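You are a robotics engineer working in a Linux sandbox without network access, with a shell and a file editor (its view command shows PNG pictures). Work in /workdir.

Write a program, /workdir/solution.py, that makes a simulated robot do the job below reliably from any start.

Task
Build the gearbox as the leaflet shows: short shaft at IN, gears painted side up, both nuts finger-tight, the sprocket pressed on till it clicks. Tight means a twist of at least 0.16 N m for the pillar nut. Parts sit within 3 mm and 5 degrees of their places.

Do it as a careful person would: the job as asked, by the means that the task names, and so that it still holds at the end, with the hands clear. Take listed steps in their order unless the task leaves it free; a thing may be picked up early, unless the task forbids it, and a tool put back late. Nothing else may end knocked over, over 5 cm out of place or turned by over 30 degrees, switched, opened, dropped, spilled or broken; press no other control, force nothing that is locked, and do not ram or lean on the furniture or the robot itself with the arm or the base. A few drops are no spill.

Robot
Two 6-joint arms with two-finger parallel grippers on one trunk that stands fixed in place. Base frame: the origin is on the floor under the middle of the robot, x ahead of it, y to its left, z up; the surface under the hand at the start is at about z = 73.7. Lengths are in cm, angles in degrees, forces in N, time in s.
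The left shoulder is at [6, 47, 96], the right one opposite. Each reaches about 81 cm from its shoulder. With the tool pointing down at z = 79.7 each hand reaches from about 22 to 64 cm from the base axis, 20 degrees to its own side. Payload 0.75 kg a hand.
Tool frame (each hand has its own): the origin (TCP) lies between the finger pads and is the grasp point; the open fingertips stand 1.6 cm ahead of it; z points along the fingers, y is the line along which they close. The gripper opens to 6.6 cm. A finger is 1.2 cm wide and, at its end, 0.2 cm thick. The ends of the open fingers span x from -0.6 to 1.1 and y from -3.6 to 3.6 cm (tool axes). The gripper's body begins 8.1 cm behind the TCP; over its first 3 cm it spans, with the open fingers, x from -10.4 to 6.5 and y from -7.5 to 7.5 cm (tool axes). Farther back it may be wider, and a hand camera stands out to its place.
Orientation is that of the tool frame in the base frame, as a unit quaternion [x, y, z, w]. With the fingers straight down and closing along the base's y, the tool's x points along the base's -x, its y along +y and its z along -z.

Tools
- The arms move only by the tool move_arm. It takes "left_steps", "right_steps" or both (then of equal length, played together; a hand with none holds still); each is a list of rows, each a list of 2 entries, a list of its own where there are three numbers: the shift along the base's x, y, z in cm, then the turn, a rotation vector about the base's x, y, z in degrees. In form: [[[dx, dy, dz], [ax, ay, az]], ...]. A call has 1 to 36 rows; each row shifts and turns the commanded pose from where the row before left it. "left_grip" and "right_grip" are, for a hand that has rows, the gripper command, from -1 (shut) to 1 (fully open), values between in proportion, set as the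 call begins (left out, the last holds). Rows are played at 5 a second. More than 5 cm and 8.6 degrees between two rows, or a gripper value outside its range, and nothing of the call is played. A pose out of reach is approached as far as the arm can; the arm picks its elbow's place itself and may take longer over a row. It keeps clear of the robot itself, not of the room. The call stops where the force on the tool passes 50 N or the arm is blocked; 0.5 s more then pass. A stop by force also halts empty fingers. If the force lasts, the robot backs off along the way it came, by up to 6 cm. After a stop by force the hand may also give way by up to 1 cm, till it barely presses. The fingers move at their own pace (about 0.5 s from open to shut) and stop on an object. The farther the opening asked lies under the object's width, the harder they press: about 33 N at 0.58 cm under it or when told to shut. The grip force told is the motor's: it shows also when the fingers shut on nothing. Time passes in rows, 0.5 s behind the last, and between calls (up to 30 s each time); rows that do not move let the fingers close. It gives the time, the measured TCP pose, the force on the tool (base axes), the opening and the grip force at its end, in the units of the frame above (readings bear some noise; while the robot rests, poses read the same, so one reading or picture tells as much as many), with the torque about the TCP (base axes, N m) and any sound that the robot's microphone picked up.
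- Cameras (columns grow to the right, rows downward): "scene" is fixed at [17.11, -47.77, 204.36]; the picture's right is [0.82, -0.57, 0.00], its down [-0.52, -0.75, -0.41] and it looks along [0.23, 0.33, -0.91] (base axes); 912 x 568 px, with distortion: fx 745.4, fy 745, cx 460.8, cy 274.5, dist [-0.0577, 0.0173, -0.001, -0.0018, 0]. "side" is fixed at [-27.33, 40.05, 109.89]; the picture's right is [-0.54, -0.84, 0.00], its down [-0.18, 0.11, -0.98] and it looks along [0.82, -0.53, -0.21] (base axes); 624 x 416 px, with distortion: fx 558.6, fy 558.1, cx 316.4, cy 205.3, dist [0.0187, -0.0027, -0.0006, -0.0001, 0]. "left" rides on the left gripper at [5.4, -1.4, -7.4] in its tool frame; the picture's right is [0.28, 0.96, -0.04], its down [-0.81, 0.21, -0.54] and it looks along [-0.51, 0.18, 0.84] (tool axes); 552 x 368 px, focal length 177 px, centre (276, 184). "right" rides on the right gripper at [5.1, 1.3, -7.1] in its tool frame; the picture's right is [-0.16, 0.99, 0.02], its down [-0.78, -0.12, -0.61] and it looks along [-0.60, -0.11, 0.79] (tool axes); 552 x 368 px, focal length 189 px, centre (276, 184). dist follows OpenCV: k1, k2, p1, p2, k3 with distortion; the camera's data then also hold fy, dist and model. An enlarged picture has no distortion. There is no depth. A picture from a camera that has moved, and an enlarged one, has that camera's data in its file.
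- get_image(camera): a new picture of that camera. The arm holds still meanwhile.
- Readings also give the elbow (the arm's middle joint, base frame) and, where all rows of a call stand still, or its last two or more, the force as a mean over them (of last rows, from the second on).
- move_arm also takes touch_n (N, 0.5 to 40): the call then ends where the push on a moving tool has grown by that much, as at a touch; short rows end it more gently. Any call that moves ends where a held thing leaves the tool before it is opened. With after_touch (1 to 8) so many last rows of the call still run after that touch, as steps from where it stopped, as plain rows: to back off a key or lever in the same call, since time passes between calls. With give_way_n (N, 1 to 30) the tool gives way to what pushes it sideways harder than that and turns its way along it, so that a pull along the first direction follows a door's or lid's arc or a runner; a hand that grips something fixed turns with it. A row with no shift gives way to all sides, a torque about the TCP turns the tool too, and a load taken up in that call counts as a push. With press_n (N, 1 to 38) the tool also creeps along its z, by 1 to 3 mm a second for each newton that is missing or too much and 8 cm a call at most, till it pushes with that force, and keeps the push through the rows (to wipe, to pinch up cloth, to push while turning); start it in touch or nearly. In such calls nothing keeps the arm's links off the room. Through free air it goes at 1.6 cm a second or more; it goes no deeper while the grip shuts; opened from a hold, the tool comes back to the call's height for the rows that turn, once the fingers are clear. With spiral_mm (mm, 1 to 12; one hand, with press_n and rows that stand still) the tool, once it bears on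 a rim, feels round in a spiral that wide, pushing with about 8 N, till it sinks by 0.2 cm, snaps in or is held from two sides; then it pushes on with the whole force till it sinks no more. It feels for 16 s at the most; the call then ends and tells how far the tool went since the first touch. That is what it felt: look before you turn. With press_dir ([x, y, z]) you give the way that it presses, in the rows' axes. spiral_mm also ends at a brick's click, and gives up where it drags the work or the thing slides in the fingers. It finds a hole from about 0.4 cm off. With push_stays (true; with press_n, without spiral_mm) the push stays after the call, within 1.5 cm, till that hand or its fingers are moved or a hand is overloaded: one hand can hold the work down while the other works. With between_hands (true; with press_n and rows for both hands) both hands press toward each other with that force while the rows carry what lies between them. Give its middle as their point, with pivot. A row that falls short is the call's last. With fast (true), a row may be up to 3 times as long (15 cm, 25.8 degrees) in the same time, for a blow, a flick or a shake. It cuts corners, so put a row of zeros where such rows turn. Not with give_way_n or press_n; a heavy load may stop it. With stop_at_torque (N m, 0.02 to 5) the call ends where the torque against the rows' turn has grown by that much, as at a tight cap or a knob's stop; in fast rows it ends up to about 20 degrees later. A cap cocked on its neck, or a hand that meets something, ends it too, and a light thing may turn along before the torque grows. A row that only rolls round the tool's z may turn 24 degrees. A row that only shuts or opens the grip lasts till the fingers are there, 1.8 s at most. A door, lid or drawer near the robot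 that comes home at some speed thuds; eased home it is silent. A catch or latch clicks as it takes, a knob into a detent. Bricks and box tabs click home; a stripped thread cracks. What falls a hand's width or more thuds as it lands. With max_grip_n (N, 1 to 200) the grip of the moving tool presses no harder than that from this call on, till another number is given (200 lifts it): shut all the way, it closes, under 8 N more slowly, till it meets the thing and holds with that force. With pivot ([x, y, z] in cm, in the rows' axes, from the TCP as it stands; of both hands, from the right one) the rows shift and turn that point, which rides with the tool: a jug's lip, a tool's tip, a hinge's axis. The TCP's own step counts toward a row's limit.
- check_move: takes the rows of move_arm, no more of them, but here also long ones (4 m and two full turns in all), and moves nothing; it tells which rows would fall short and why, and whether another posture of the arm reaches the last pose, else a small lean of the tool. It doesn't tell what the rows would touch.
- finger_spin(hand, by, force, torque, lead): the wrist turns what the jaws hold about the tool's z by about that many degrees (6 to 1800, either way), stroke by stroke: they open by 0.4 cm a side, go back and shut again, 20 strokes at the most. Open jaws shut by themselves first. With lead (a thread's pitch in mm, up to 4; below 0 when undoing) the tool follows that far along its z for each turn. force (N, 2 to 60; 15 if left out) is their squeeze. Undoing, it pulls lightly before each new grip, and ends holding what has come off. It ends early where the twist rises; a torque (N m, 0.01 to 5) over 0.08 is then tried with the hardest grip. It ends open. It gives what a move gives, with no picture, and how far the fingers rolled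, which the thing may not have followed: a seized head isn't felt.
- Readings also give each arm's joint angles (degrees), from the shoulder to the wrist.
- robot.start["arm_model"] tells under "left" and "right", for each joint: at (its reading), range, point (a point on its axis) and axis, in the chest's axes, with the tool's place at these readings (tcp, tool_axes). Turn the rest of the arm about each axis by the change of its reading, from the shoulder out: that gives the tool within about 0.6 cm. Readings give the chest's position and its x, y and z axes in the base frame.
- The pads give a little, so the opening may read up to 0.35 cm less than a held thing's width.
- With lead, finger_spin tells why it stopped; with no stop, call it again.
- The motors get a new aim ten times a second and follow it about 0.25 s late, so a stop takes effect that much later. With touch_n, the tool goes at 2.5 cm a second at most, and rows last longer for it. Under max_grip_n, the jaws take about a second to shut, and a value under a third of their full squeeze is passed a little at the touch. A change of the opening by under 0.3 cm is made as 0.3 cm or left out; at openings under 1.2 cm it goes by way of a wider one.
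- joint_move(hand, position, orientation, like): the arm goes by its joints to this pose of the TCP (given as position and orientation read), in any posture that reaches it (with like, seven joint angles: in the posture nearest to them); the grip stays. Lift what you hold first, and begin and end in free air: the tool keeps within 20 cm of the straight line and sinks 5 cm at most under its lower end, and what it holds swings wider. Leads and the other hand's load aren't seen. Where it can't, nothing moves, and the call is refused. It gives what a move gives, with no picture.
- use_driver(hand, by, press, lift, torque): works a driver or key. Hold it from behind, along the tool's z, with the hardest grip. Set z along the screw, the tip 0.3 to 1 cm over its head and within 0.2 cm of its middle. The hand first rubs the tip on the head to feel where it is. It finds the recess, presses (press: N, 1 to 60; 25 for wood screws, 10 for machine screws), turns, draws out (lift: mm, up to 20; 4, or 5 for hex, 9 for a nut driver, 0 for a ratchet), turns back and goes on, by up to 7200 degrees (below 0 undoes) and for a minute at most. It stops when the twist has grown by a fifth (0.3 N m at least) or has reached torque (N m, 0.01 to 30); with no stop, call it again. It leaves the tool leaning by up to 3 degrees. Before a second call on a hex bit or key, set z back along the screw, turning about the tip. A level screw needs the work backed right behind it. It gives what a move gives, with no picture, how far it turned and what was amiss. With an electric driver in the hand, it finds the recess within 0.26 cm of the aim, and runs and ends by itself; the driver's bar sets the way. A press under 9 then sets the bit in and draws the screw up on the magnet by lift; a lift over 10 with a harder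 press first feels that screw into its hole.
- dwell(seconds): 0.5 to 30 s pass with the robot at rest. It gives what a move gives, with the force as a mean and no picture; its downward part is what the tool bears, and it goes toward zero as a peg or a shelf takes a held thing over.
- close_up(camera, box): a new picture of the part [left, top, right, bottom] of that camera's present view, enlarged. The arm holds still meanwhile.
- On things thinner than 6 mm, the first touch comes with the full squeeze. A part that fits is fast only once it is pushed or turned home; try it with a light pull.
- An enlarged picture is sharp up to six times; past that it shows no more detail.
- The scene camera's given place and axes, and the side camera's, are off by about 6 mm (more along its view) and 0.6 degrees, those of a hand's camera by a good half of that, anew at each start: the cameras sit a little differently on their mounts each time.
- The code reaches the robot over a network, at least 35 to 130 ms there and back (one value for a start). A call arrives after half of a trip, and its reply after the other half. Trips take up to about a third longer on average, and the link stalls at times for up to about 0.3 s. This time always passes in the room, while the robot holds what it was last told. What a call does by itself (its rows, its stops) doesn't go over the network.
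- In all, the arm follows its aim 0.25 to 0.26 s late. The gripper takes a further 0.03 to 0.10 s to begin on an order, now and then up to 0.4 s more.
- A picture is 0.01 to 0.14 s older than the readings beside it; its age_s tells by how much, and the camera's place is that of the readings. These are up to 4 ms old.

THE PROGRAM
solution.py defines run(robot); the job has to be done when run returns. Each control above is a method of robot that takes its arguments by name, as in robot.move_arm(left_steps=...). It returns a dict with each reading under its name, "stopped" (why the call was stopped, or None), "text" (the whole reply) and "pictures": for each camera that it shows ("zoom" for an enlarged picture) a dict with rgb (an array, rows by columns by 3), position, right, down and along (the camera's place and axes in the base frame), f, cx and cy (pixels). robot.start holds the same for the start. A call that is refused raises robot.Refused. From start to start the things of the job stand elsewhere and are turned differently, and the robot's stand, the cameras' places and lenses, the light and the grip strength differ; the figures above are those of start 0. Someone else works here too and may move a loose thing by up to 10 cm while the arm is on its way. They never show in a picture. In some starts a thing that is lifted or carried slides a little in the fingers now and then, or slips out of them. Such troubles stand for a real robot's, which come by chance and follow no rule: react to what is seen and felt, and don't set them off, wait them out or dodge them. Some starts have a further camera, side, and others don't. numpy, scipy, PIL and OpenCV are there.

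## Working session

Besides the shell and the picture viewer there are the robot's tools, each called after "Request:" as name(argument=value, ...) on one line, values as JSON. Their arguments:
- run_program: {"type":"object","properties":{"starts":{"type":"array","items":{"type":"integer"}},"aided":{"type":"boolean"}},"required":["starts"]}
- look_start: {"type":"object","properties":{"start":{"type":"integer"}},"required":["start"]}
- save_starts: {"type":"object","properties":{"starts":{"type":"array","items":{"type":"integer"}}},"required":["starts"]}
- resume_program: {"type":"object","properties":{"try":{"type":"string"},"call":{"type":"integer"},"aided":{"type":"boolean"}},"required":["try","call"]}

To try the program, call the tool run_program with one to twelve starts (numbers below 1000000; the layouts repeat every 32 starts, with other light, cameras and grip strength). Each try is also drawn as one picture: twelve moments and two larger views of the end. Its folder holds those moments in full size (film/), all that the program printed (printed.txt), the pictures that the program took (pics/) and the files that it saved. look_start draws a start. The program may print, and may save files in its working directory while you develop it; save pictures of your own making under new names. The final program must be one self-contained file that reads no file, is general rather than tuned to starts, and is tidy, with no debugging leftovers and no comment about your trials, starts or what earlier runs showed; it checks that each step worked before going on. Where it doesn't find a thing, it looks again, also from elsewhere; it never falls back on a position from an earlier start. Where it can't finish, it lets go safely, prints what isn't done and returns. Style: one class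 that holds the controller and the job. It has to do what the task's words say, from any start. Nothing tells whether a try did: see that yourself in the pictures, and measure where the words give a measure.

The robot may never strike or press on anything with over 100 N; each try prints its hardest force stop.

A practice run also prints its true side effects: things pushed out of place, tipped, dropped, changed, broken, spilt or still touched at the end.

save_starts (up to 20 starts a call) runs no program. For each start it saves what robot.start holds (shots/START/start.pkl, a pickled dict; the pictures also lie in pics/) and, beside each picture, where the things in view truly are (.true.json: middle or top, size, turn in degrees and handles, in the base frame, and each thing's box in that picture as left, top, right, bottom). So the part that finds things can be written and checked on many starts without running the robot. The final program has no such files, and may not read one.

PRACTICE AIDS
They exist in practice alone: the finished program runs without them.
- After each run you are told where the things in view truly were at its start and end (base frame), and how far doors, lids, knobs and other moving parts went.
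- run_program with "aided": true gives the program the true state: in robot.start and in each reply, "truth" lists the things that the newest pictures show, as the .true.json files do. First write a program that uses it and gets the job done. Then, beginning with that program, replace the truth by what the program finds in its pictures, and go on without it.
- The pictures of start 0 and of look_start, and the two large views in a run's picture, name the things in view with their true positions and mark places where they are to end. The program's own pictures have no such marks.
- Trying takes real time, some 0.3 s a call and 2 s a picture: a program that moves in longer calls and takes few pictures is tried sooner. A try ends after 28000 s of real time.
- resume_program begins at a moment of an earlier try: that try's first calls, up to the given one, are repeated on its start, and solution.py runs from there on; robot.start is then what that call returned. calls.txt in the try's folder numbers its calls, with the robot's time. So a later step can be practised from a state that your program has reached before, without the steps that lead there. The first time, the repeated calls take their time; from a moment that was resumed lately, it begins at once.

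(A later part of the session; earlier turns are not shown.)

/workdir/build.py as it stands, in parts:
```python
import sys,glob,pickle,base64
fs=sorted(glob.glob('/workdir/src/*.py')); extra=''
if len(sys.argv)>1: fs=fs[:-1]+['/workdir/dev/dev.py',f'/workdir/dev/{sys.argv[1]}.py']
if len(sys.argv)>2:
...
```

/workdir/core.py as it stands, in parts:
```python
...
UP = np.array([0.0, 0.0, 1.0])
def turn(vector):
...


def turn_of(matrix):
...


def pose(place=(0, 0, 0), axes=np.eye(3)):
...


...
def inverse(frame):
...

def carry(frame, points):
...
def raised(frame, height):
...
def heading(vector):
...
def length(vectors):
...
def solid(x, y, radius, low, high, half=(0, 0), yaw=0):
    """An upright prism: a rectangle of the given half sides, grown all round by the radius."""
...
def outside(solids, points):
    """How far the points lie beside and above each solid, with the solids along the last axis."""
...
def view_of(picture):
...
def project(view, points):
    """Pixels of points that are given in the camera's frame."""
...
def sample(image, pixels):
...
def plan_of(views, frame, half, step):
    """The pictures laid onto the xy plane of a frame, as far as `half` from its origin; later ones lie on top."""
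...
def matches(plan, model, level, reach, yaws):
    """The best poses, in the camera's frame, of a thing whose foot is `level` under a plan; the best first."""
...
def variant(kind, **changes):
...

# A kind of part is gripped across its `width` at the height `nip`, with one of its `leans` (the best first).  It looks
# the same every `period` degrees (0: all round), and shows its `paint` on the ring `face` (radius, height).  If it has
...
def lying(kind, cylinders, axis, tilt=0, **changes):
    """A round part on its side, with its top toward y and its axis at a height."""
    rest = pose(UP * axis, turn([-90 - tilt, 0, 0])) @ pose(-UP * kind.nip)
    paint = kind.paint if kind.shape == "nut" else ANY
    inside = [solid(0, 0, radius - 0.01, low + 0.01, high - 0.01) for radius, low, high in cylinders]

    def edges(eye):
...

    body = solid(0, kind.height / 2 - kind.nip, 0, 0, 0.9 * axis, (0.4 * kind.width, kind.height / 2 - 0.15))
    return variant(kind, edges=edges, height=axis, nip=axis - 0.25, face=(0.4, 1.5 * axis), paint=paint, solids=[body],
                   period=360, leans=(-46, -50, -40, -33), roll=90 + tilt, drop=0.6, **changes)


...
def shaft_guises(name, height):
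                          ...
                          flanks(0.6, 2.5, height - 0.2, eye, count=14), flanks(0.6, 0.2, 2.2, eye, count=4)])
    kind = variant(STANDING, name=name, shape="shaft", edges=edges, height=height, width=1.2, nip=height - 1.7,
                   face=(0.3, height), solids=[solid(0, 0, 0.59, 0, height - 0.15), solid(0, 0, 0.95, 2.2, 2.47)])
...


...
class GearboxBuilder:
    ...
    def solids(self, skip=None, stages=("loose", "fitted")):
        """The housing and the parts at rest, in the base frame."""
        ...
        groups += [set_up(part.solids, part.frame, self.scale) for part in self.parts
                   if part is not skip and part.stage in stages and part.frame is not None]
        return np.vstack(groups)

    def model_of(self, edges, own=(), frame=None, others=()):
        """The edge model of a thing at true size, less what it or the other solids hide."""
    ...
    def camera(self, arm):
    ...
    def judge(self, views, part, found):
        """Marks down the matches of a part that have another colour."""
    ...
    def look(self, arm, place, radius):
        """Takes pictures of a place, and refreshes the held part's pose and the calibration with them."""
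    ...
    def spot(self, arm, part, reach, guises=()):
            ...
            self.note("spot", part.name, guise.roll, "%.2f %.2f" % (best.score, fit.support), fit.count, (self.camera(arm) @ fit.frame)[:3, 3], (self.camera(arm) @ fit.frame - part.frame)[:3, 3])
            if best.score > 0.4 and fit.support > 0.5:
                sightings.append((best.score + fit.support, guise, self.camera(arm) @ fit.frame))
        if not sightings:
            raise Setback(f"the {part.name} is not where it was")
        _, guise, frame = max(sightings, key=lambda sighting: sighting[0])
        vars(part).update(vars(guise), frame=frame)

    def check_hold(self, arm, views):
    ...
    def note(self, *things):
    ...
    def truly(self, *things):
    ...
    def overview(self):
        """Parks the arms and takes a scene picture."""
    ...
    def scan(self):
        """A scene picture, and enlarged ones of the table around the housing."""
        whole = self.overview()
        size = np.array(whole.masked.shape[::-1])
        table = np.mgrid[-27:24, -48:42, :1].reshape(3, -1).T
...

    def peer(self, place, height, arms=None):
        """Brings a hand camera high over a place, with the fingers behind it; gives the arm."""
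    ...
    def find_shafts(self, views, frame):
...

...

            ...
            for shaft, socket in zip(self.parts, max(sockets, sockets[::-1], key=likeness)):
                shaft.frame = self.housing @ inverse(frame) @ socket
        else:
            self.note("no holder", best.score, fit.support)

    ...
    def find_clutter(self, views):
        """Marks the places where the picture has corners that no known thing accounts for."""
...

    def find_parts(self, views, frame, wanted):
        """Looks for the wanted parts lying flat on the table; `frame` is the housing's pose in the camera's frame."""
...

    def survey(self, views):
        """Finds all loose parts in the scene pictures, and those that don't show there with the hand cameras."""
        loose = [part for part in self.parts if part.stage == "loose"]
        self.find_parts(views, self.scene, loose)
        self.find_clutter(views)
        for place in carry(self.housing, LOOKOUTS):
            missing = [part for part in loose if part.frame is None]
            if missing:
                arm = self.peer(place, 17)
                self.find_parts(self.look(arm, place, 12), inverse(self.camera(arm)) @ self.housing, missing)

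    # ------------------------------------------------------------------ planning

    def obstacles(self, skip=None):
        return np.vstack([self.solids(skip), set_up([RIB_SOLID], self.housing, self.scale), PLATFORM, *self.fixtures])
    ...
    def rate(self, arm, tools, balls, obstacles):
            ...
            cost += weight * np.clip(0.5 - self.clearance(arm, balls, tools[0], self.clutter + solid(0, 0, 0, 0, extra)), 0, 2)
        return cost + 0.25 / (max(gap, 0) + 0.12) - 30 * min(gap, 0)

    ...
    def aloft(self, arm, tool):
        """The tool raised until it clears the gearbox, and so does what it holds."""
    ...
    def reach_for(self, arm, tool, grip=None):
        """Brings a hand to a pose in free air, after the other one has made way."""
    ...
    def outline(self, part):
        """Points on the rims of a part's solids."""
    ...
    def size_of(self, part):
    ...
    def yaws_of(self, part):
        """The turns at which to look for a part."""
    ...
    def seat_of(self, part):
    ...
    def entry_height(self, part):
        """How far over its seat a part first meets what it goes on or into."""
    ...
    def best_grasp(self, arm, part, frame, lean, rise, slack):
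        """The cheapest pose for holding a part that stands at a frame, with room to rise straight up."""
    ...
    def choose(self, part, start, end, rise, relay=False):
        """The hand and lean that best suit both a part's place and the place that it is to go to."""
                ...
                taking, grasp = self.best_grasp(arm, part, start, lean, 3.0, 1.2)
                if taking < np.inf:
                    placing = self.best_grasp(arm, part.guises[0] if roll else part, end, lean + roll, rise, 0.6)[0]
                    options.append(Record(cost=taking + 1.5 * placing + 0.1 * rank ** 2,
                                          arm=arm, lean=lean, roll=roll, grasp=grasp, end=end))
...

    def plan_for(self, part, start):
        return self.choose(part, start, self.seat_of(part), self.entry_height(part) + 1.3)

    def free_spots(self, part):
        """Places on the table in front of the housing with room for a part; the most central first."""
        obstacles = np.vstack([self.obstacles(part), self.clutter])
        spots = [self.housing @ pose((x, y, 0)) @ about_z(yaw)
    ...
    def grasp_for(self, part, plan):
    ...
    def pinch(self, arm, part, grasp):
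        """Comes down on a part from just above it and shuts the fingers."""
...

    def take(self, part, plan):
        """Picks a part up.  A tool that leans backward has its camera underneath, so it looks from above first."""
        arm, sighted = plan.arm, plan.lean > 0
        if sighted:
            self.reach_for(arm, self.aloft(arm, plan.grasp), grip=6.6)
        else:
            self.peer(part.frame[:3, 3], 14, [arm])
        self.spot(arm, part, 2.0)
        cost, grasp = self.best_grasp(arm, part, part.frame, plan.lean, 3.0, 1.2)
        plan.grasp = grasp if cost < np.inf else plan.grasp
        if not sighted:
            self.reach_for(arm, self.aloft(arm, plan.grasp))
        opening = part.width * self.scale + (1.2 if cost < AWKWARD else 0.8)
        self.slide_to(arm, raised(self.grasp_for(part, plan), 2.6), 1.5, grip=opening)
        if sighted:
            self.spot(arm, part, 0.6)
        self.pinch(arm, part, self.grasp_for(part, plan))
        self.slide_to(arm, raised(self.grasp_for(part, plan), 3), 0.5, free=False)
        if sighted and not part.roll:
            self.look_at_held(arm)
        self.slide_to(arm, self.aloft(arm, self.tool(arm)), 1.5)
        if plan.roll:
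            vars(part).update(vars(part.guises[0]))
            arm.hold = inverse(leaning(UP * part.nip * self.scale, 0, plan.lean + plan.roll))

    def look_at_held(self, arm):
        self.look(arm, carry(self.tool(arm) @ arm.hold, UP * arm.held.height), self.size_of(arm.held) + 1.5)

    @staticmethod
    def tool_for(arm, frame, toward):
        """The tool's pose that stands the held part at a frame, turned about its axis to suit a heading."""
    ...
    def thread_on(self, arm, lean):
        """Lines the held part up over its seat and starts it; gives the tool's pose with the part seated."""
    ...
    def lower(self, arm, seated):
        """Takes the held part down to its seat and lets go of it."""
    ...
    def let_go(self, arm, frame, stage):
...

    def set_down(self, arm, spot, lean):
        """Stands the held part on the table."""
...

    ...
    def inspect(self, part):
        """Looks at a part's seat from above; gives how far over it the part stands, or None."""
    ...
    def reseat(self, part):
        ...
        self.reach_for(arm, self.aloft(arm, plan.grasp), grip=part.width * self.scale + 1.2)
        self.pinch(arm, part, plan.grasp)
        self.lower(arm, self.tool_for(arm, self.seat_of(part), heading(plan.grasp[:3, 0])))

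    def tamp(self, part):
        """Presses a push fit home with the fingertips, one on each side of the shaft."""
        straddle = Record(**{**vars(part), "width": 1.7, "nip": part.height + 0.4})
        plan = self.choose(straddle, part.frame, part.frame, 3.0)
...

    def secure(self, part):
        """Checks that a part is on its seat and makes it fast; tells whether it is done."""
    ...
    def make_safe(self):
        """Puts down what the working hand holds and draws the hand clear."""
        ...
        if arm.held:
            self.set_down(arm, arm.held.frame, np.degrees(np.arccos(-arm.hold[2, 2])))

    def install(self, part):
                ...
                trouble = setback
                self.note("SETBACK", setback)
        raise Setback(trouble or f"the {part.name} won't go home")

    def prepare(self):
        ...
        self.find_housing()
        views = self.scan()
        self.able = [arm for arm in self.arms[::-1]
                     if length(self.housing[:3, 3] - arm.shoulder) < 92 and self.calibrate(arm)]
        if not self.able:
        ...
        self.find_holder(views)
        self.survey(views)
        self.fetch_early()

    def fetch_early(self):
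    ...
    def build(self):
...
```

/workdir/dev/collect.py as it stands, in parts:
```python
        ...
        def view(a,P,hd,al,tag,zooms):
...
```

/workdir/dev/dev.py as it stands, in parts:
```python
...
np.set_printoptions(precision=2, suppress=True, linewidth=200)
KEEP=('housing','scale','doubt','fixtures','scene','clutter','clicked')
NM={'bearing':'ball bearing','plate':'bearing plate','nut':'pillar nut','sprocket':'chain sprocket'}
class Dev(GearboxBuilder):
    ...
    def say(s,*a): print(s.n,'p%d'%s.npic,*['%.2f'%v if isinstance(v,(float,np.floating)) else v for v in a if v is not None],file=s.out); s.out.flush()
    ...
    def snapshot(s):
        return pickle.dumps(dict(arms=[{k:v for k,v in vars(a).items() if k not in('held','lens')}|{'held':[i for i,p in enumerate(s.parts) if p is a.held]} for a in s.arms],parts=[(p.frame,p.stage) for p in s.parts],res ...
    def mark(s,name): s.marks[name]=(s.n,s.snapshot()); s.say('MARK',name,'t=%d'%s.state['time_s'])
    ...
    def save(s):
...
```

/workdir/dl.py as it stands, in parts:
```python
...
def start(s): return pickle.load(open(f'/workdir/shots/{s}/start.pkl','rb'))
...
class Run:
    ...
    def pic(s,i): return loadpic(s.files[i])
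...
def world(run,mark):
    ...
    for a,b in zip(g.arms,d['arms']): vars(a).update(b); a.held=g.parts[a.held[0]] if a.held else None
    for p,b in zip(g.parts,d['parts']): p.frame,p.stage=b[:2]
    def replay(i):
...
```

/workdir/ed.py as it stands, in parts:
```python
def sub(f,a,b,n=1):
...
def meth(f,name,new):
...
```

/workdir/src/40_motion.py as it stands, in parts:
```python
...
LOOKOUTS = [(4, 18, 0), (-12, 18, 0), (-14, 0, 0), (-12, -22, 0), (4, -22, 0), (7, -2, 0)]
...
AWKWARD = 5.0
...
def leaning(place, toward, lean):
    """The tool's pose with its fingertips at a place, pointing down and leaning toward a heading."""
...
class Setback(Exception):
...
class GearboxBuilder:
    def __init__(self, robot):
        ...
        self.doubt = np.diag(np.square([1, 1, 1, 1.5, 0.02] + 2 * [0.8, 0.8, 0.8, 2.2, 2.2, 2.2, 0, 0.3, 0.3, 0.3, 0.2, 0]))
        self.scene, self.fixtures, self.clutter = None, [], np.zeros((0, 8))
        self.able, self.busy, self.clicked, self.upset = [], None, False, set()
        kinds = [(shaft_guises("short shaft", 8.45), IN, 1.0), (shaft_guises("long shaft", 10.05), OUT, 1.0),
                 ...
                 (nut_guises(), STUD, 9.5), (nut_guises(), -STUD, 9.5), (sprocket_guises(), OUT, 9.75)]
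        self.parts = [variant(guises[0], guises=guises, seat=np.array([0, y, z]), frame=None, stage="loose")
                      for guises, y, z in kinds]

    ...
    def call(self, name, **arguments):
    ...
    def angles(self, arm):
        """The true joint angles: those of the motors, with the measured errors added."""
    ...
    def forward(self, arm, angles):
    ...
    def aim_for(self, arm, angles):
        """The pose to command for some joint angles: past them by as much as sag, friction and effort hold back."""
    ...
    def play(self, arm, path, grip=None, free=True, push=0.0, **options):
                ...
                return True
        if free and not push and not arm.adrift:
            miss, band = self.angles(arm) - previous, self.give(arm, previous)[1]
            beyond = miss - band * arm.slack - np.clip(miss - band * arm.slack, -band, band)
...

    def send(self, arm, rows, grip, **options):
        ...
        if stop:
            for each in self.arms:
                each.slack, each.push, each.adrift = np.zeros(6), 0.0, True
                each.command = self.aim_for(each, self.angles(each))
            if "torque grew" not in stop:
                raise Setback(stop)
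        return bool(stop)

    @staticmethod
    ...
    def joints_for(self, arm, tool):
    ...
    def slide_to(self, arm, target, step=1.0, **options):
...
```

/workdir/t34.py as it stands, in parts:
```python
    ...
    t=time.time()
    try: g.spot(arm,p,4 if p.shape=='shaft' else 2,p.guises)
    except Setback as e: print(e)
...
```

```bash
cd /workdir && cp -r src tmp/src_v4 && cat > e1.py <<'E'
from ed import *
# motion: notice an arm that has not followed
sub('40','''        if free and not push and not arm.adrift:
''','''        if length(turn_of(self.tool(arm) @ inverse(self.forward(arm, previous)))) > 15:
            self.lose_track()
            raise Setback("the arm doesn't follow")
        if free and not push and not arm.adrift:
''')
sub('40','''            for each in self.arms:
                each.slack, each.push, each.adrift = np.zeros(6), 0.0, True
                each.command = self.aim_for(each, self.angles(each))
            if "torque grew" not in stop:
                raise Setback(stop)
        return bool(stop)
''','''            self.lose_track()
            if "torque grew" not in stop:
                raise Setback(stop)
        return bool(stop)

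    def lose_track(self):
        for arm in self.arms:
            arm.slack, arm.push, arm.adrift = np.zeros(6), 0.0, True
            arm.command = self.aim_for(arm, self.angles(arm))
''')
sub('40','''        self.scene, self.fixtures, self.clutter = None, [], np.zeros((0, 8))
''','''        self.scene, self.fixtures, self.clutter, self.misleading = None, [], np.zeros((0, 8)), []
''')
sub('40','''seat=np.array([0, y, z]), frame=None, stage="loose")''','''seat=np.array([0, y, z]), frame=None, socket=None,
                              stage="loose", misses=[])''')
sub('40','''stage="loose", misses=[])
                      for guises''','''stage="loose", misses=[]) for guises''')
# sight
sub('45','''            if best.score > 0.4 and fit.support > 0.5:
''','''            if best.score > 0.4 and fit.support > (0.33 if guise.roll > 0 else 0.5):
''')
sub('45','''        if not sightings:
            raise''','''        if not sightings:
            self.misleading.append([solid(*part.frame[:2, 3], 1, 0, 0)])
            raise''')
# survey
sub('47','''                shaft.frame = self.housing @ inverse(frame) @ socket
''','''                shaft.frame = shaft.socket = self.housing @ inverse(frame) @ socket
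''')
meth('47','find_parts','''
    def sightings_of(self, views, frame, guises):
        """Likely places of some kinds of part on the table; `frame` is the housing's pose in the camera's frame."""
        sightings = []
        for x, y in np.mgrid[-19:14:16, -40:25:16].reshape(2, -1).T:
            fine, coarse = (plan_of(views, frame @ pose((x, y, 1.2)), half, step) for half, step in ((11, 0.08), (17, 0.2)))
            for guise in guises if fine.seen.any() else ():
                found = matches(coarse if self.size_of(guise) > 4 else fine, self.model_of(guise.edges, guise.solids),
                                1.2, 8, self.yaws_of(guise))
                for match in self.judge(views, guise, [match for match in found if match.score > 0.4]):
                    place = self.housing @ inverse(frame) @ match.frame
                    doubts = sum(outside(area, place[:3, 3])[0].min(initial=9) < 0.6 for area in self.misleading)
                    sightings.append(Record(score=match.score * 0.75 ** doubts, guise=guise, frame=place))
        return sorted(sightings, key=lambda sighting: 0.15 * bool(sighting.guise.roll) - sighting.score)

    def find_parts(self, views, frame, wanted):
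        """Gives the wanted parts their places.  Only one that has met with a setback may have fallen over."""
        guises = {(guise.name, guise.roll): guise for part in wanted for guise in part.guises
                  if (guise.name in self.upset if guise.roll else guise.shape != "shaft")}
        for sighting in self.sightings_of(views, frame, guises.values()):
            guise, place = sighting.guise, sighting.frame
            part = next((part for part in wanted if part.name == guise.name and part.frame is None), None)
            room = outside(np.vstack([self.solids()[1:], *self.fixtures]), place[:3, 3])[0].min()
            if part and room > 0.6 and sighting.score > (0.6 if guise.shape in ("gear", "bearing") and not guise.roll else 0.46):
                vars(part).update(vars(guise), frame=place)
                self.note("found", part.name, part.roll, "%.2f" % sighting.score, self.truly(part, place))
''')
meth('47','survey','''
    def survey(self, views):
        """Finds all loose parts in the scene pictures, and those that don't show there with the hand cameras."""
        loose = [part for part in self.parts if part.stage == "loose"]
        for part in loose:
            vars(part).update(vars(part.guises[0]), frame=part.socket)
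        self.find_parts(views, self.scene, loose)
        self.find_clutter(views)
        for place in carry(self.housing, LOOKOUTS):
            missing = [part for part in loose if part.frame is None]
            if missing:
                arm = self.peer(place, 17)
                self.find_parts(self.look(arm, place, 12), inverse(self.camera(arm)) @ self.housing, missing)
''')
# planning
sub('50','''- 30 * min(gap, 0)''','''- 30 * min(gap, 0) + 60 * min(gap, 0) ** 2''')
sub('50','''                if taking < np.inf:
''','''                if taking < np.inf:
                    taking *= 1 + part.misses.count((arm.hand, lean))
''')
meth('50','plan_for','''
    def plan_for(self, part, start):
        if part.roll < 0:
            return Record(cost=np.inf)
        return self.choose(part, start, self.seat_of(part), self.entry_height(part) + 1.3)
''')
# handling
meth('60','take','''
    def take(self, part, plan):
        """Picks a part up.  A tool that leans backward has its camera underneath, so it looks from above first."""
        arm, sighted = plan.arm, plan.lean > 0
        part.misses.append((arm.hand, plan.lean))
        if sighted:
            self.reach_for(arm, self.aloft(arm, plan.grasp), grip=6.6)
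        else:
            self.peer(part.frame[:3, 3], 14, [arm])
        self.spot(arm, part, 2.0)
        cost, grasp = self.best_grasp(arm, part, part.frame, plan.lean, 3.0, 1.2)
        plan.grasp = grasp if cost < np.inf else plan.grasp
        if np.abs(self.joints_for(arm, self.aloft(arm, plan.grasp)) - self.angles(arm)).max() > 25:
            self.reach_for(arm, self.aloft(arm, plan.grasp))
        opening = part.width * self.scale + (1.2 if cost < AWKWARD else 0.8)
        self.slide_to(arm, raised(self.grasp_for(part, plan), 2.6), 1.5, grip=opening)
        if sighted:
            self.spot(arm, part, 0.6)
        self.pinch(arm, part, self.grasp_for(part, plan))
        part.misses.pop()
        self.slide_to(arm, raised(self.grasp_for(part, plan), 3), 0.5, free=False)
        if sighted and not part.roll:
            self.look_at_held(arm)
        self.slide_to(arm, self.aloft(arm, self.tool(arm)), 1.5)
        if plan.roll:
            vars(part).update(vars(part.guises[0]), frame=plan.end)
            arm.hold = inverse(leaning(UP * part.nip * self.scale, 0, plan.lean + plan.roll))
''')
meth('60','set_down','''
    def set_down(self, arm, spot):
        """Puts the held part on the table."""
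        lean = heading([-arm.hold[2, 2], arm.hold[0, 2]])
        tool = self.tool_for(arm, spot, heading(self.best_grasp(arm, arm.held, spot, lean, 3.0, 0.6)[1][:3, 0]))
        self.reach_for(arm, self.aloft(arm, tool))
        self.slide_to(arm, raised(tool, 2.6), 1.5)
        self.settle_at(arm, raised(tool, 2.6), 0.15, 0.5, tries=3)
        self.slide_to(arm, raised(tool, -0.2), 0.3, free=False)
        self.let_go(arm, spot, "loose")
''')
meth('60','relay','''
    def relay(self, part, rolling=False):
        """Moves a part to a place from which a hand can take it to its seat; tells whether that was possible."""
        plans = [Record(cost=np.inf)]
        for spot in self.free_spots(part)[:36:3]:
            if plans[-1].cost > (AWKWARD if rolling else 1000):
                plan = self.choose(part, part.frame, raised(spot, part.drop * rolling), 3.0, relay=not rolling)
                if plan.cost < np.inf and self.plan_for(variant(part, roll=max(part.roll, 0)), spot).cost < AWKWARD:
                    plans.append(plan)
        plan = min(plans, key=lambda plan: plan.cost)
        if plan.cost < np.inf:
            self.note("relay", part.name, plan.arm.hand, plan.lean, plan.roll, "%.1f" % plan.cost, plan.end[:3, 3])
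            self.take(part, plan)
            self.set_down(plan.arm, plan.end)
        return plan.cost < np.inf
''')
# job
meth('70','bring','''
    def handiest(self, part):
        """Plans how to fetch a loose part, which trades places with its twin if that is the handier one."""
        twins = [twin for twin in self.parts if twin.name == part.name and twin.stage == "loose" and twin.frame is not None]
        if not twins:
            raise Setback(f"the {part.name} is nowhere to be seen")
        for twin in twins if part.name in self.upset else ():
            socket, twin.socket = twin.socket, None
            self.spot(self.peer(twin.frame[:3, 3], 14), twin, 2.5, twin.guises if socket is None else ())
            twin.socket = socket
        plan, twin = min(((self.plan_for(variant(twin, seat=part.seat), twin.frame), twin) for twin in twins),
                         key=lambda option: option[0].cost)
        own, other = variant(part, seat=twin.seat), variant(twin, seat=part.seat)
        vars(twin).update(vars(own))
        vars(part).update(vars(other))
        return plan

    def bring(self, part):
        """Takes a loose part to its seat, or to a better place on the table first."""
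        plan = self.handiest(part)
        if part.roll < 0 and self.relay(part, rolling=True):
            return
        if plan.cost > AWKWARD and part.socket is None and self.relay(part):
            return
        if plan.cost == np.inf:
            raise Setback(f"the {part.name} is out of reach")
        self.note("=====", part.name, plan.arm.hand, plan.lean, "%.1f" % plan.cost)
        self.take(part, plan)
        self.clicked = False
        self.lower(plan.arm, self.thread_on(plan.arm, plan.lean + plan.roll))
''')
sub('45','''if part is not skip and part.stage in stages and part.frame is not None]''','''if part.stage in stages and part.frame is not None and (skip is None or part.guises is not skip.guises)]''')
sub('50','''self.best_grasp(arm, part.guises[0] if roll else part, end,''','''self.best_grasp(arm, variant(part, **vars(part.guises[0])) if roll else part, end,''')
sub('70','''        self.pinch(arm, part, plan.grasp)
''','''        self.pinch(arm, part, plan.grasp)
        part.frame = (self.free_spots(part) or [part.frame])[0]
''')
sub('70','''Record(**{**vars(part), "width": 1.7, "nip": part.height + 0.4})''','''variant(part, width=1.7, nip=part.height + 0.4)''')
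sub('70','''self.set_down(arm, arm.held.frame, np.degrees(np.arccos(-arm.hold[2, 2])))''','''self.set_down(arm, arm.held.frame)''')
meth('70','install','''
    def recover(self, part):
        """Finds out how things stand after a setback.  A part that was lost from sight may be on its seat."""
        self.make_safe()
        self.upset.add(part.name)
        if part.frame is None:
            vars(part).update(vars(part.guises[0]))
            self.inspect(part)
        if part.stage == "loose":
            self.survey(self.scan())

    def install(self, part):
        trouble = None
        for _ in range(12):
            try:
                if trouble:
                    self.recover(part)
                    trouble = None
                if part.stage == "loose":
                    self.bring(part)
                if part.stage == "fitted" and self.secure(part):
                    return
            except (Setback, self.robot.Refused) as setback:
                trouble = setback
                self.note("SETBACK", setback)
        raise Setback(trouble or f"the {part.name} won't go home")
''')
sub('70','''        self.survey(views)
''','''        self.survey(views)
        self.misleading.append(self.clutter)
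''')
sub('70','''                    self.note("SETBACK", setback)
                    self.make_safe()
''','''                    self.note("SETBACK", setback)
                    self.recover(part)
''')
E
python3 e1.py && python3 build.py && grep -n "solids(part)\|obstacles(\|solids(skip" src/* | cut -c1-170
```

```text
src/45_sight.py:147:        others, sightings = np.vstack([self.solids(part), *self.fixtures]), []
src/45_sight.py:193:            model = self.model_of(part.edges, part.solids, raised(seat, height), self.solids(part))
src/47_survey.py:30:                options.append((self.rate(arm, [tool], balls, self.obstacles()) + 0.2 * away, arm, tool))
src/50_plan.py:3:    def obstacles(self, skip=None):
src/50_plan.py:4:        return np.vstack([self.solids(skip), set_up([RIB_SOLID], self.housing, self.scale), PLATFORM, *self.fixtures])
src/50_plan.py:57:        obstacles = np.vstack([self.obstacles(), self.clutter + solid(0, 0, 0, 0, 5)])
src/50_plan.py:102:        obstacles = self.obstacles(part)
src/50_plan.py:130:        obstacles = np.vstack([self.obstacles(part), self.clutter])
src/50_plan.py:138:        seat, obstacles, options = self.seat_of(nut), self.obstacles(nut), []
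```

```bash
cd /workdir && cat > e2.py <<'E'
from ed import *
sub('30','''# A kind of part is gripped''','''def assume(part, guise, frame):
    vars(part).update(vars(guise), frame=frame)


def upright(part):
    return variant(part, **vars(part.guises[0]))


# A kind of part is gripped''')
sub('45','''        _, guise, frame = max(sightings, key=lambda sighting: sighting[0])
        vars(part).update(vars(guise), frame=frame)
''','''        assume(part, *max(sightings, key=lambda sighting: sighting[0])[1:])
''')
sub('47','''                    doubts = sum(outside(area, place[:3, 3])[0].min(initial=9) < 0.6 for area in self.misleading)
                    sightings.append(Record(score=match.score * 0.75 ** doubts, guise=guise, frame=place))
''','''                    sightings.append(Record(score=match.score * 0.75 ** self.doubts(place), guise=guise, frame=place))
''')
sub('47','''    def sightings_of(''','''    def doubts(self, frame):
        """How often a place has held something that looked like a part and was none."""
        return sum(outside(area, frame[:3, 3])[0].min(initial=9) < 0.6 for area in self.misleading)

    def sightings_of(''')
sub('47','vars(part).update(vars(guise), frame=place)','assume(part, guise, place)')
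sub('47','''            vars(part).update(vars(part.guises[0]), frame=part.socket)
''','''            assume(part, part.guises[0], None if part.socket is None or self.doubts(part.socket) else part.socket)
''')
sub('47','''inverse(self.camera(arm)) @ self.housing, missing)
''','''inverse(self.camera(arm)) @ self.housing, missing)
        for part in loose:
            part.frame = part.socket if part.frame is None else part.frame
''')
sub('50','variant(part, **vars(part.guises[0])) if roll','upright(part) if roll')
sub('60','vars(part).update(vars(part.guises[0]), frame=plan.end)','assume(part, part.guises[0], plan.end)')
sub('60','variant(part, roll=max(part.roll, 0))','upright(part) if part.roll < 0 else part')
sub('70','''            socket, twin.socket = twin.socket, None
            self.spot(self.peer(twin.frame[:3, 3], 14), twin, 2.5, twin.guises if socket is None else ())
            twin.socket = socket
''','''            if twin.roll or twin.shape != "shaft":
                self.spot(self.peer(twin.frame[:3, 3], 14), twin, 2.5, twin.guises)
''')
sub('70','and part.socket is None and','and (part.roll or part.shape != "shaft") and')
sub('70','vars(part).update(vars(part.guises[0]))','assume(part, part.guises[0], None)')
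sub('dev/dev.py',"'clicked')","'clicked','upset','misleading')")
sub('dev/dev.py',"(p.frame,p.stage)","(p.frame,p.stage,p.socket,p.roll)")
sub('dev/dev.py',"p.frame,p.stage=b[:2]","p.frame,p.stage=b[:2]; p.socket=b[2] if len(b)>2 else b[0] if p.shape=='shaft' else None; assume(p,[q for q in p.guises if q.roll==(b[3] if len(b)>3 else 0)][0],p.frame)")
sub('dl.py',"p.frame,p.stage=b[:2]","p.frame,p.stage=b[:2]; p.socket=b[2] if len(b)>2 else b[0] if p.shape=='shaft' else None; vars(p).update(vars([q for q in p.guises if q.roll==(b[3] if len(b)>3 else 0)][0]))",0)
E
python3 e2.py && python3 build.py && cat > t37.py <<'E'
import dl,numpy as np,core,sys,cv2,time
from core import *
NM={'bearing':'ball bearing','plate':'bearing plate','nut':'pillar nut','sprocket':'chain sprocket'}
for s in sys.argv[1:]:
    r,g=dl.world('runs/025_start'+s,'fallen'); g.misleading=[g.clutter]; i=max(i for i,e in enumerate(r.pe) if e['name']=='get_image' and e['args']['camera']=='scene')
    V=[view_of(r.pic(k)) for k in range(i,len(r.pe))]; T=[e['truth'] for e in r.pe[i:] if e.get('truth')]; T=sum(T,[]); print('##',s,len(T))
    for k in (0,1,2,4,6,8,11,13):
        p=g.parts[k]; t0=time.time(); S=g.sightings_of(V,g.scene,p.guises[k<2:]); tt=list({tuple(t['centre']):t for t in T if t['name']==NM.get(p.name,p.name)}.values())
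        def near(x):
            c=carry(x.frame,g.outline(x.guise)).mean(0); t=min(T,key=lambda t:length(t['centre'][:2]-c[:2]),default=None)
            return '?' if t is None or length(t['centre'][:2]-c[:2])>2.5 else 'OK%.1f'%length(t['centre'][:2]-c[:2]) if t in tt or t['name']==NM.get(p.name,p.name) else t['name'][-9:]
        print(p.name,[int(t['tilt']) for t in tt],*['%d:%.2f %s;'%(x.guise.roll,x.score,near(x)) for x in S[:5]],'%.0fs'%(time.time()-t0))
E
(python3 t37.py 14 37 > tmp/o1 &  python3 t37.py 32 42 > tmp/o2; wait; cat tmp/o1 tmp/o2)
```

```text
## 14 240
short shaft [93] 93:0.68 ong shaft; 93:0.67 OK1.2; 93:0.66 ong shaft; 93:0.66 ong shaft; 93:0.65 ong shaft; 17s
long shaft [93] 93:0.71 OK0.6; 93:0.69 OK0.4; 93:0.65 ?; 93:0.64 ?; 93:0.64 ?; 17s
small red gear [180] -118:0.80 OK0.6; 90:0.75 llow gear; 90:0.72 l bearing; 0:0.54  red gear; 90:0.66 ing plate; 18s
large yellow gear [180] -118:0.74 OK0.4; 90:0.67 ?; 90:0.67 ?; 90:0.65 ?; 90:0.64 ?; 19s
small blue gear [180] -118:0.86 OK0.6; 90:0.75 llow gear; 0:0.53 blue gear; 90:0.64 ing plate; 90:0.63 ?; 20s
bearing [0, 90] 0:0.97 OK0.5; 90:0.84 OK0.6; 90:0.80 llow gear; 90:0.73 OK0.3; 90:0.64 ing plate; 14s
nut [92, 0] 0:0.90 OK0.5; 93:0.79 OK0.5; -90:0.78 OK0.5; 93:0.72 OK0.5; 93:0.51 ?; 11s
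sprocket [180] -118:0.86 OK0.4; 0:0.53 OK0.3; -118:0.42 blue gear; 13s
## 37 224
short shaft [0] 93:0.71 ?; 93:0.70 ?; 93:0.68 ?; 93:0.68 ?; 93:0.66 ?; 18s
long shaft [93] 93:0.71 ?; 93:0.70 ?; 93:0.69 ?; 93:0.67 ?; 93:0.66 ?; 15s
small red gear [90] 90:0.69 ing plate; 0:0.53  red gear; 90:0.68 ing plate; 90:0.67 OK0.4; 90:0.65 ?; 17s
large yellow gear [180] 90:0.71 ?; -118:0.71 OK0.3; 90:0.68 ?; 90:0.67 ?; 90:0.67 ?; 20s
small blue gear [180] -118:0.73 OK0.4; 0:0.53 blue gear; 90:0.65 ?; 90:0.64 ong shaft; 90:0.63 ?; 19s
bearing [90, 0] 0:0.94 OK0.5; 90:0.71 ?; 90:0.71 ?; 90:0.69  red gear; 90:0.69 ?; 14s
nut [98, 180] -90:0.96 OK0.2; 93:0.80 OK0.3; 93:0.66 OK0.5; 0:0.45 OK0.3; 0:0.22 blue gear; 12s
sprocket [180] -118:0.70 OK0.4; 0:0.48 OK0.4; 9s
## 32 0
short shaft [] 93:0.65 ?; 93:0.65 ?; 93:0.64 ?; 93:0.64 ?; 93:0.63 ?; 17s
long shaft [] 93:0.67 ?; 93:0.67 ?; 93:0.66 ?; 93:0.66 ?; 93:0.64 ?; 15s
small red gear [] 0:0.94 ?; 0:0.54 ?; 90:0.69 ?; 90:0.63 ?; 90:0.62 ?; 15s
large yellow gear [] 0:0.94 ?; 90:0.74 ?; 90:0.71 ?; 90:0.68 ?; 90:0.67 ?; 20s
small blue gear [] -118:0.71 ?; 0:0.54 ?; 90:0.65 ?; 90:0.63 ?; 90:0.61 ?; 18s
bearing [] 0:0.88 ?; 90:0.65 ?; 90:0.63 ?; 90:0.62 ?; 90:0.62 ?; 14s
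nut [] 93:0.79 ?; 93:0.73 ?; 0:0.40 ?; 93:0.48 ?; 93:0.45 ?; 10s
sprocket [] -118:0.66 ?; 0:0.42 ?; -118:0.43 ?; 12s
## 42 0
short shaft [] 93:0.66 ?; 93:0.65 ?; 93:0.65 ?; 93:0.64 ?; 93:0.64 ?; 19s
long shaft [] 93:0.73 ?; 93:0.71 ?; 93:0.64 ?; 93:0.64 ?; 93:0.62 ?; 19s
small red gear [] -118:0.78 ?; 0:0.54 ?; 90:0.67 ?; 90:0.65 ?; 90:0.64 ?; 18s
large yellow gear [] -118:0.77 ?; 90:0.70 ?; 90:0.70 ?; 90:0.66 ?; 90:0.65 ?; 21s
small blue gear [] -118:0.76 ?; 0:0.54 ?; 90:0.67 ?; 90:0.62 ?; 90:0.61 ?; 19s
bearing [] 0:0.97 ?; 90:0.83 ?; 90:0.72 ?; 90:0.68 ?; 90:0.65 ?; 13s
nut [] 93:0.78 ?; 93:0.76 ?; 93:0.48 ?; 93:0.47 ?; 93:0.44 ?; 11s
sprocket [] -118:0.72 ?; 9s
```

```bash
cd /workdir && cat > t38.py <<'E'
import dl,numpy as np,core,sys,cv2
from core import *
def scans(r):
    out=[]
    for i,e in enumerate(r.pe):
        if e['name']=='get_image' and e['args'].get('camera')=='scene':
            k=i+1
            while k<len(r.pe) and r.pe[k]['name']=='close_up' and r.pe[k]['args']['camera']=='scene': k+=1
            if k>i+1: out.append([view_of(r.pic(j)) for j in range(i,k)])
    return out
if __name__=='__main__':
  ims=[]
  for s in (14,37,42):
    r,g=dl.world('runs/025_start%d'%s,'fallen'); S=scans(r); A,B=[plan_of(V,g.scene@pose((-4,-2,0.7)),(21,33),0.15) for V in (S[0],S[-1])]
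    b=B.image*np.median(A.image[A.seen]/(B.image[A.seen]+.1),0); D=length(b-A.image); print(np.percentile(D,[50,90,95,99]))
    ims.append(np.hstack([np.clip(B.image[::-1,::-1,::-1],0,255),np.clip(4*D[::-1,::-1,None]*[1,1,1],0,255)]).astype(np.uint8))
  cv2.imwrite('tmp/a.png',np.vstack(ims))
E
python3 t38.py
```

```text
[  2.42  13.11  45.14 199.25]
[  1.88  12.32  43.07 108.89]
[  1.96  16.09  49.82 145.1 ]
```

View /workdir/tmp/a.png

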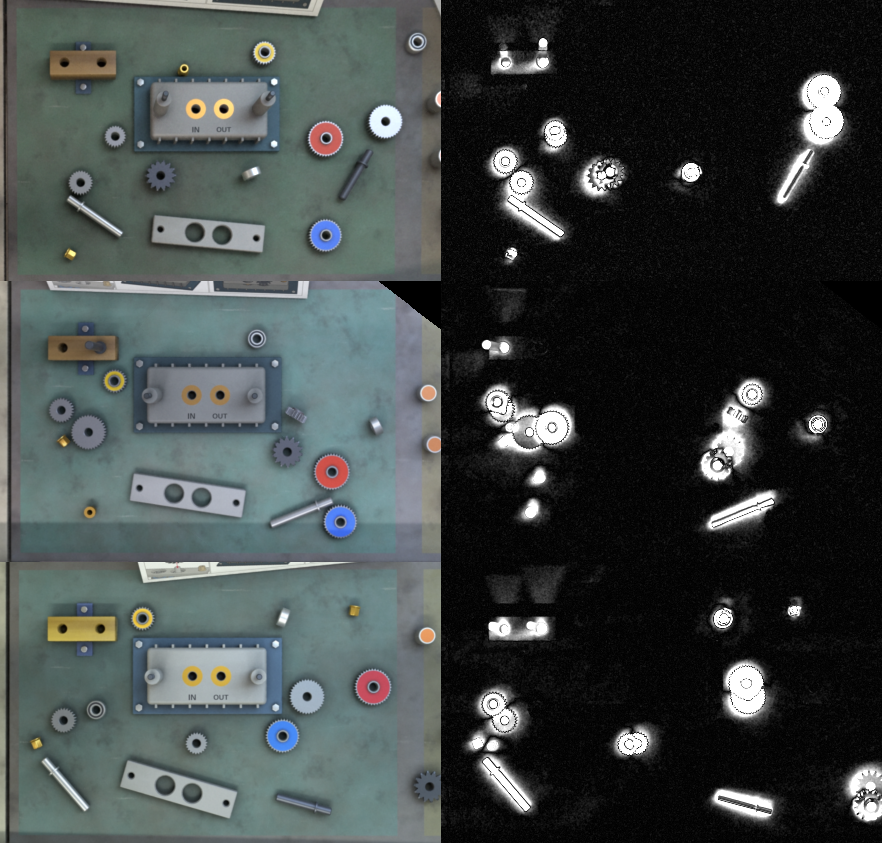

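```bash
cd /workdir && cat > e3.py <<'E'
from ed import *
import re,glob
for f in glob.glob('src/*.py'):
    s=open(f).read()
    s=s.replace('UP * part.nip * self.scale','part.nip * self.scale')
    s=re.sub(r'nip=(0\.\d+)',r'nip=UP * \1',s)
    s=s.replace('nip=height - 1.7','nip=UP * (height - 1.7)').replace('nip=part.height + 0.4','nip=UP * (part.height + 0.4)')
    open(f,'w').write(s)
sub('30','''    rest = pose(UP * axis, turn([-90 - tilt, 0, 0])) @ pose(-UP * kind.nip)
''','''    rest = pose((0, kind.nip[2] - kind.height / 2, axis), turn([-90 - tilt, 0, 0])) @ pose(-kind.nip)
''')
sub('30','solid(0, kind.height / 2 - kind.nip, 0,','solid(0, 0, 0,')
sub('30','nip=axis - 0.25,','nip=carry(rest, kind.nip) - UP * 0.25,')
sub('30','at the height `nip`','at the point `nip`')
sub('45','[solid(*part.frame[:2, 3], 1, 0, 0)]','part.frame')
sub('70','''        self.misleading.append(self.clutter)
''','')
sub('70','''        views = self.scan()
''','''        views = self.scan()
        self.before = self.latest
''')
sub('40','''        self.able, self.busy''','''        self.before = self.latest = None
        self.able, self.busy''')
sub('47','''        whole = self.overview()
''','''        whole = self.latest = self.overview()
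''')
meth('47','doubts','''
    def doubts(self, frame):
        """How often a part was sought at a place in vain."""
        return sum(length((frame - place)[:2, 3]) < 1.5 for place in self.misleading)

    def novelty(self, guise, frame):
        """The share of a part's place where the scene picture has changed since the start."""
        pixels = project(self.before, carry(self.scene @ inverse(self.housing) @ frame, self.outline(guise)))
        before, latest = (sample(view.image, pixels) / view.image[::8, ::8].mean() for view in (self.before, self.latest))
        return np.mean(length(latest - before) > 0.14)
''')
sub('47','''                    sightings.append(Record(score=match.score * 0.75 ** self.doubts(place), guise=guise, frame=place))
''','''                    trust = 0.75 ** self.doubts(place) * (min(1, 1.4 * self.novelty(guise, place)) if guise.roll > 0 else 1)
                    sightings.append(Record(score=match.score * trust, guise=guise, frame=place))
''')
sub('60','''        part.misses.append((arm.hand, plan.lean))
''','''        part.misses.append((arm.hand, plan.lean))
        self.misleading += [part.frame] * (part.roll > 0)
''')
sub('t37.py','g.misleading=[g.clutter];','from t38 import scans; S=scans(r); g.before,g.latest=S[0][0],S[-1][0];')
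sub('t37.py','(0,1,2,4,6,8,11,13)','(0,1,2,8,11)')
sub('t37.py','S[:5]','S[:4]')
sub('t34.py',"4 if p.shape=='shaft' else 2","2.5")
E
python3 e3.py && python3 build.py && grep -n "\.nip" src/* | grep -v "nip \* self.scale" | cut -c1-150; (python3 t37.py 14 37 > tmp/o1 &  python3 t34.py > tmp/o2; wait; cat tmp/o1; grep -v "gear\|sprocket" tmp/o2)
```

```text
src/30_models.py:76:    rest = pose((0, kind.nip[2] - kind.height / 2, axis), turn([-90 - tilt, 0, 0])) @ pose(-kind.nip)
src/30_models.py:89:    return variant(kind, edges=edges, height=axis, nip=carry(rest, kind.nip) - UP * 0.25, face=(0.4, 1.5 * axis), paint=paint, sol
## 14 240
short shaft [93] 93:0.74 ong shaft; 93:0.60 ong shaft; 93:0.59 OK0.7; 93:0.58 ong shaft; 28s
long shaft [93] 93:0.77 OK0.5; 93:0.68 ort shaft; 93:0.55 OK1.1; 93:0.53 ort shaft; 16s
small red gear [180] -118:0.80 OK0.6; 0:0.54  red gear; 0:0.39 llow gear; 90:0.53 ?; 13s
bearing [0, 90] 0:0.97 OK0.5; 90:0.74 OK0.4; 90:0.60 ?; 90:0.57 ong shaft; 10s
nut [92, 0] 0:0.90 OK0.5; 93:0.79 OK0.5; -90:0.78 OK0.5; 0:0.23 blue gear; 9s
## 37 224
short shaft [0] 93:0.61 ong shaft; 93:0.59 ong shaft; 93:0.07 ?; 93:0.00 ?; 13s
long shaft [93] 93:0.66 OK0.3; 93:0.07 ?; 93:0.06 ?; 93:0.05 ?; 13s
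small red gear [90] 90:0.69 OK0.4; 0:0.53  red gear; 90:0.62 ong shaft; 90:0.59 ?; 12s
bearing [90, 0] 0:0.94 OK0.5; 90:0.66  red gear; 0:0.42 ing plate; 90:0.54  sprocket; 10s
nut [98, 180] -90:0.96 OK0.2; 93:0.80 OK0.3; 93:0.66 OK0.5; 0:0.45 OK0.3; 7s
14 nut -> 93 | 0: 0.28 0.11 z-0.0; -90: 0.31 0.18 z-0.1; 93: 0.86 0.56 z-0.1; -132 0s
14 bearing -> 90 | 0: 0.21 0.14 z-0.0; 90: 0.78 0.75 z0.1; -171 1s
14 short shaft -> 93 | 0: 0.26 0.22 z-0.0; 93: 0.49 0.86 z-0.2; 139 2s
14 long shaft -> 93 | 0: 0.36 0.16 z-0.0; 93: 0.65 0.92 z-0.4; -137 3s
t3 nut -> 93 | 0: 0.26 0.17 z0.0; -90: 0.34 0.25 z-0.0; 93: 0.61 0.37 z0.0; -159 1s
t3 bearing -> 90 | 0: 0.21 0.11 z-0.0; 90: 0.64 0.69 z0.2; -169 1s
t3 short shaft -> 93 | 0: 0.41 0.42 z0.0; 93: 0.55 0.42 z0.0; 133 2s
32 nut -> 93 | 0: 0.14 0.18 z-0.0; -90: 0.36 0.24 z0.1; 93: 0.68 0.61 z-0.1; 82 0s
32 nut -> 93 | 0: 0.29 0.21 z0.0; -90: 0.12 0.21 z-0.0; 93: 0.81 0.66 z0.1; -61 0s
32 bearing -> 90 | 0: 0.20 0.14 z-0.0; 90: 0.58 0.69 z0.1; -176 1s
37 nut -> 93 | 0: 0.28 0.15 z0.0; -90: 0.34 0.25 z-0.0; 93: 0.76 0.52 z0.0; 180 1s
37 nut -> -90 | 0: 0.54 0.40 z-0.1; -90: 0.97 1.00 z0.3; 93: 0.49 0.32 z0.0; 90 1s
37 bearing -> 90 | 0: 0.26 0.12 z-0.1; 90: 0.59 0.36 z0.0; 116 1s
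37 long shaft -> 93 | 0: 0.37 0.31 z-0.1; 93: 0.59 0.79 z-0.4; 113 3s
42 nut -> 93 | 0: 0.24 0.15 z0.0; -90: 0.23 0.11 z0.0; 93: 0.67 0.69 z-0.1; 170 1s
42 nut -> 93 | 0: 0.31 0.23 z0.0; -90: 0.31 0.25 z0.0; 93: 0.77 0.51 z-0.1; -157 1s
42 bearing -> 90 | 0: 0.25 0.11 z-0.1; 90: 0.80 0.71 z0.3; 71 1s
```

```bash
cd /workdir && cat > dev/topple.py <<'E'
def run(robot):
    x=Dev(robot); inst=x.install; k=int(abs(x.state['right_position'][0]*100))%2
    T={11:(-90,.4),12:(-125,5.5),13:(-115,3.6),2+k:(-115,3.6),4+k:(-115,3.6),8:(-90,1.1)}|({0:(-90,-5.6)} if k else {1:(-60,0)})
    def install(p):
        i=[q is p for q in x.parts].index(True)
        if i in T and p.frame is not None:
            roll,drop=T[i]
            try:
                p.roll,p.leans=roll,(44,38); plan=None
                for s in ([] if i<2 else [p.frame])+x.free_spots(variant(x.parts[3],guises=None) if i<2 else p)[:48:6]:
                    plan=x.choose(p,p.frame,raised(s,drop),3.0)
                    if plan.cost<8: break
                if plan and plan.cost<8:
                    x.take(p,plan); x.set_down(plan.arm,plan.end); x.call('get_image',camera='scene'); x.say('SETBACK toppled',x.truly(p,s)); p.frame=None
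            except Setback as e:
                x.say('SETBACK in topple',e); x.make_safe()
            assume(p,p.guises[0],p.frame)
        inst(p)
    x.install=install
    try:
        x.build(); x.call('get_image',camera='scene')
    except Exception: traceback.print_exc()
    x.save()
E
python3 build.py full
```

```text
(no output)
```

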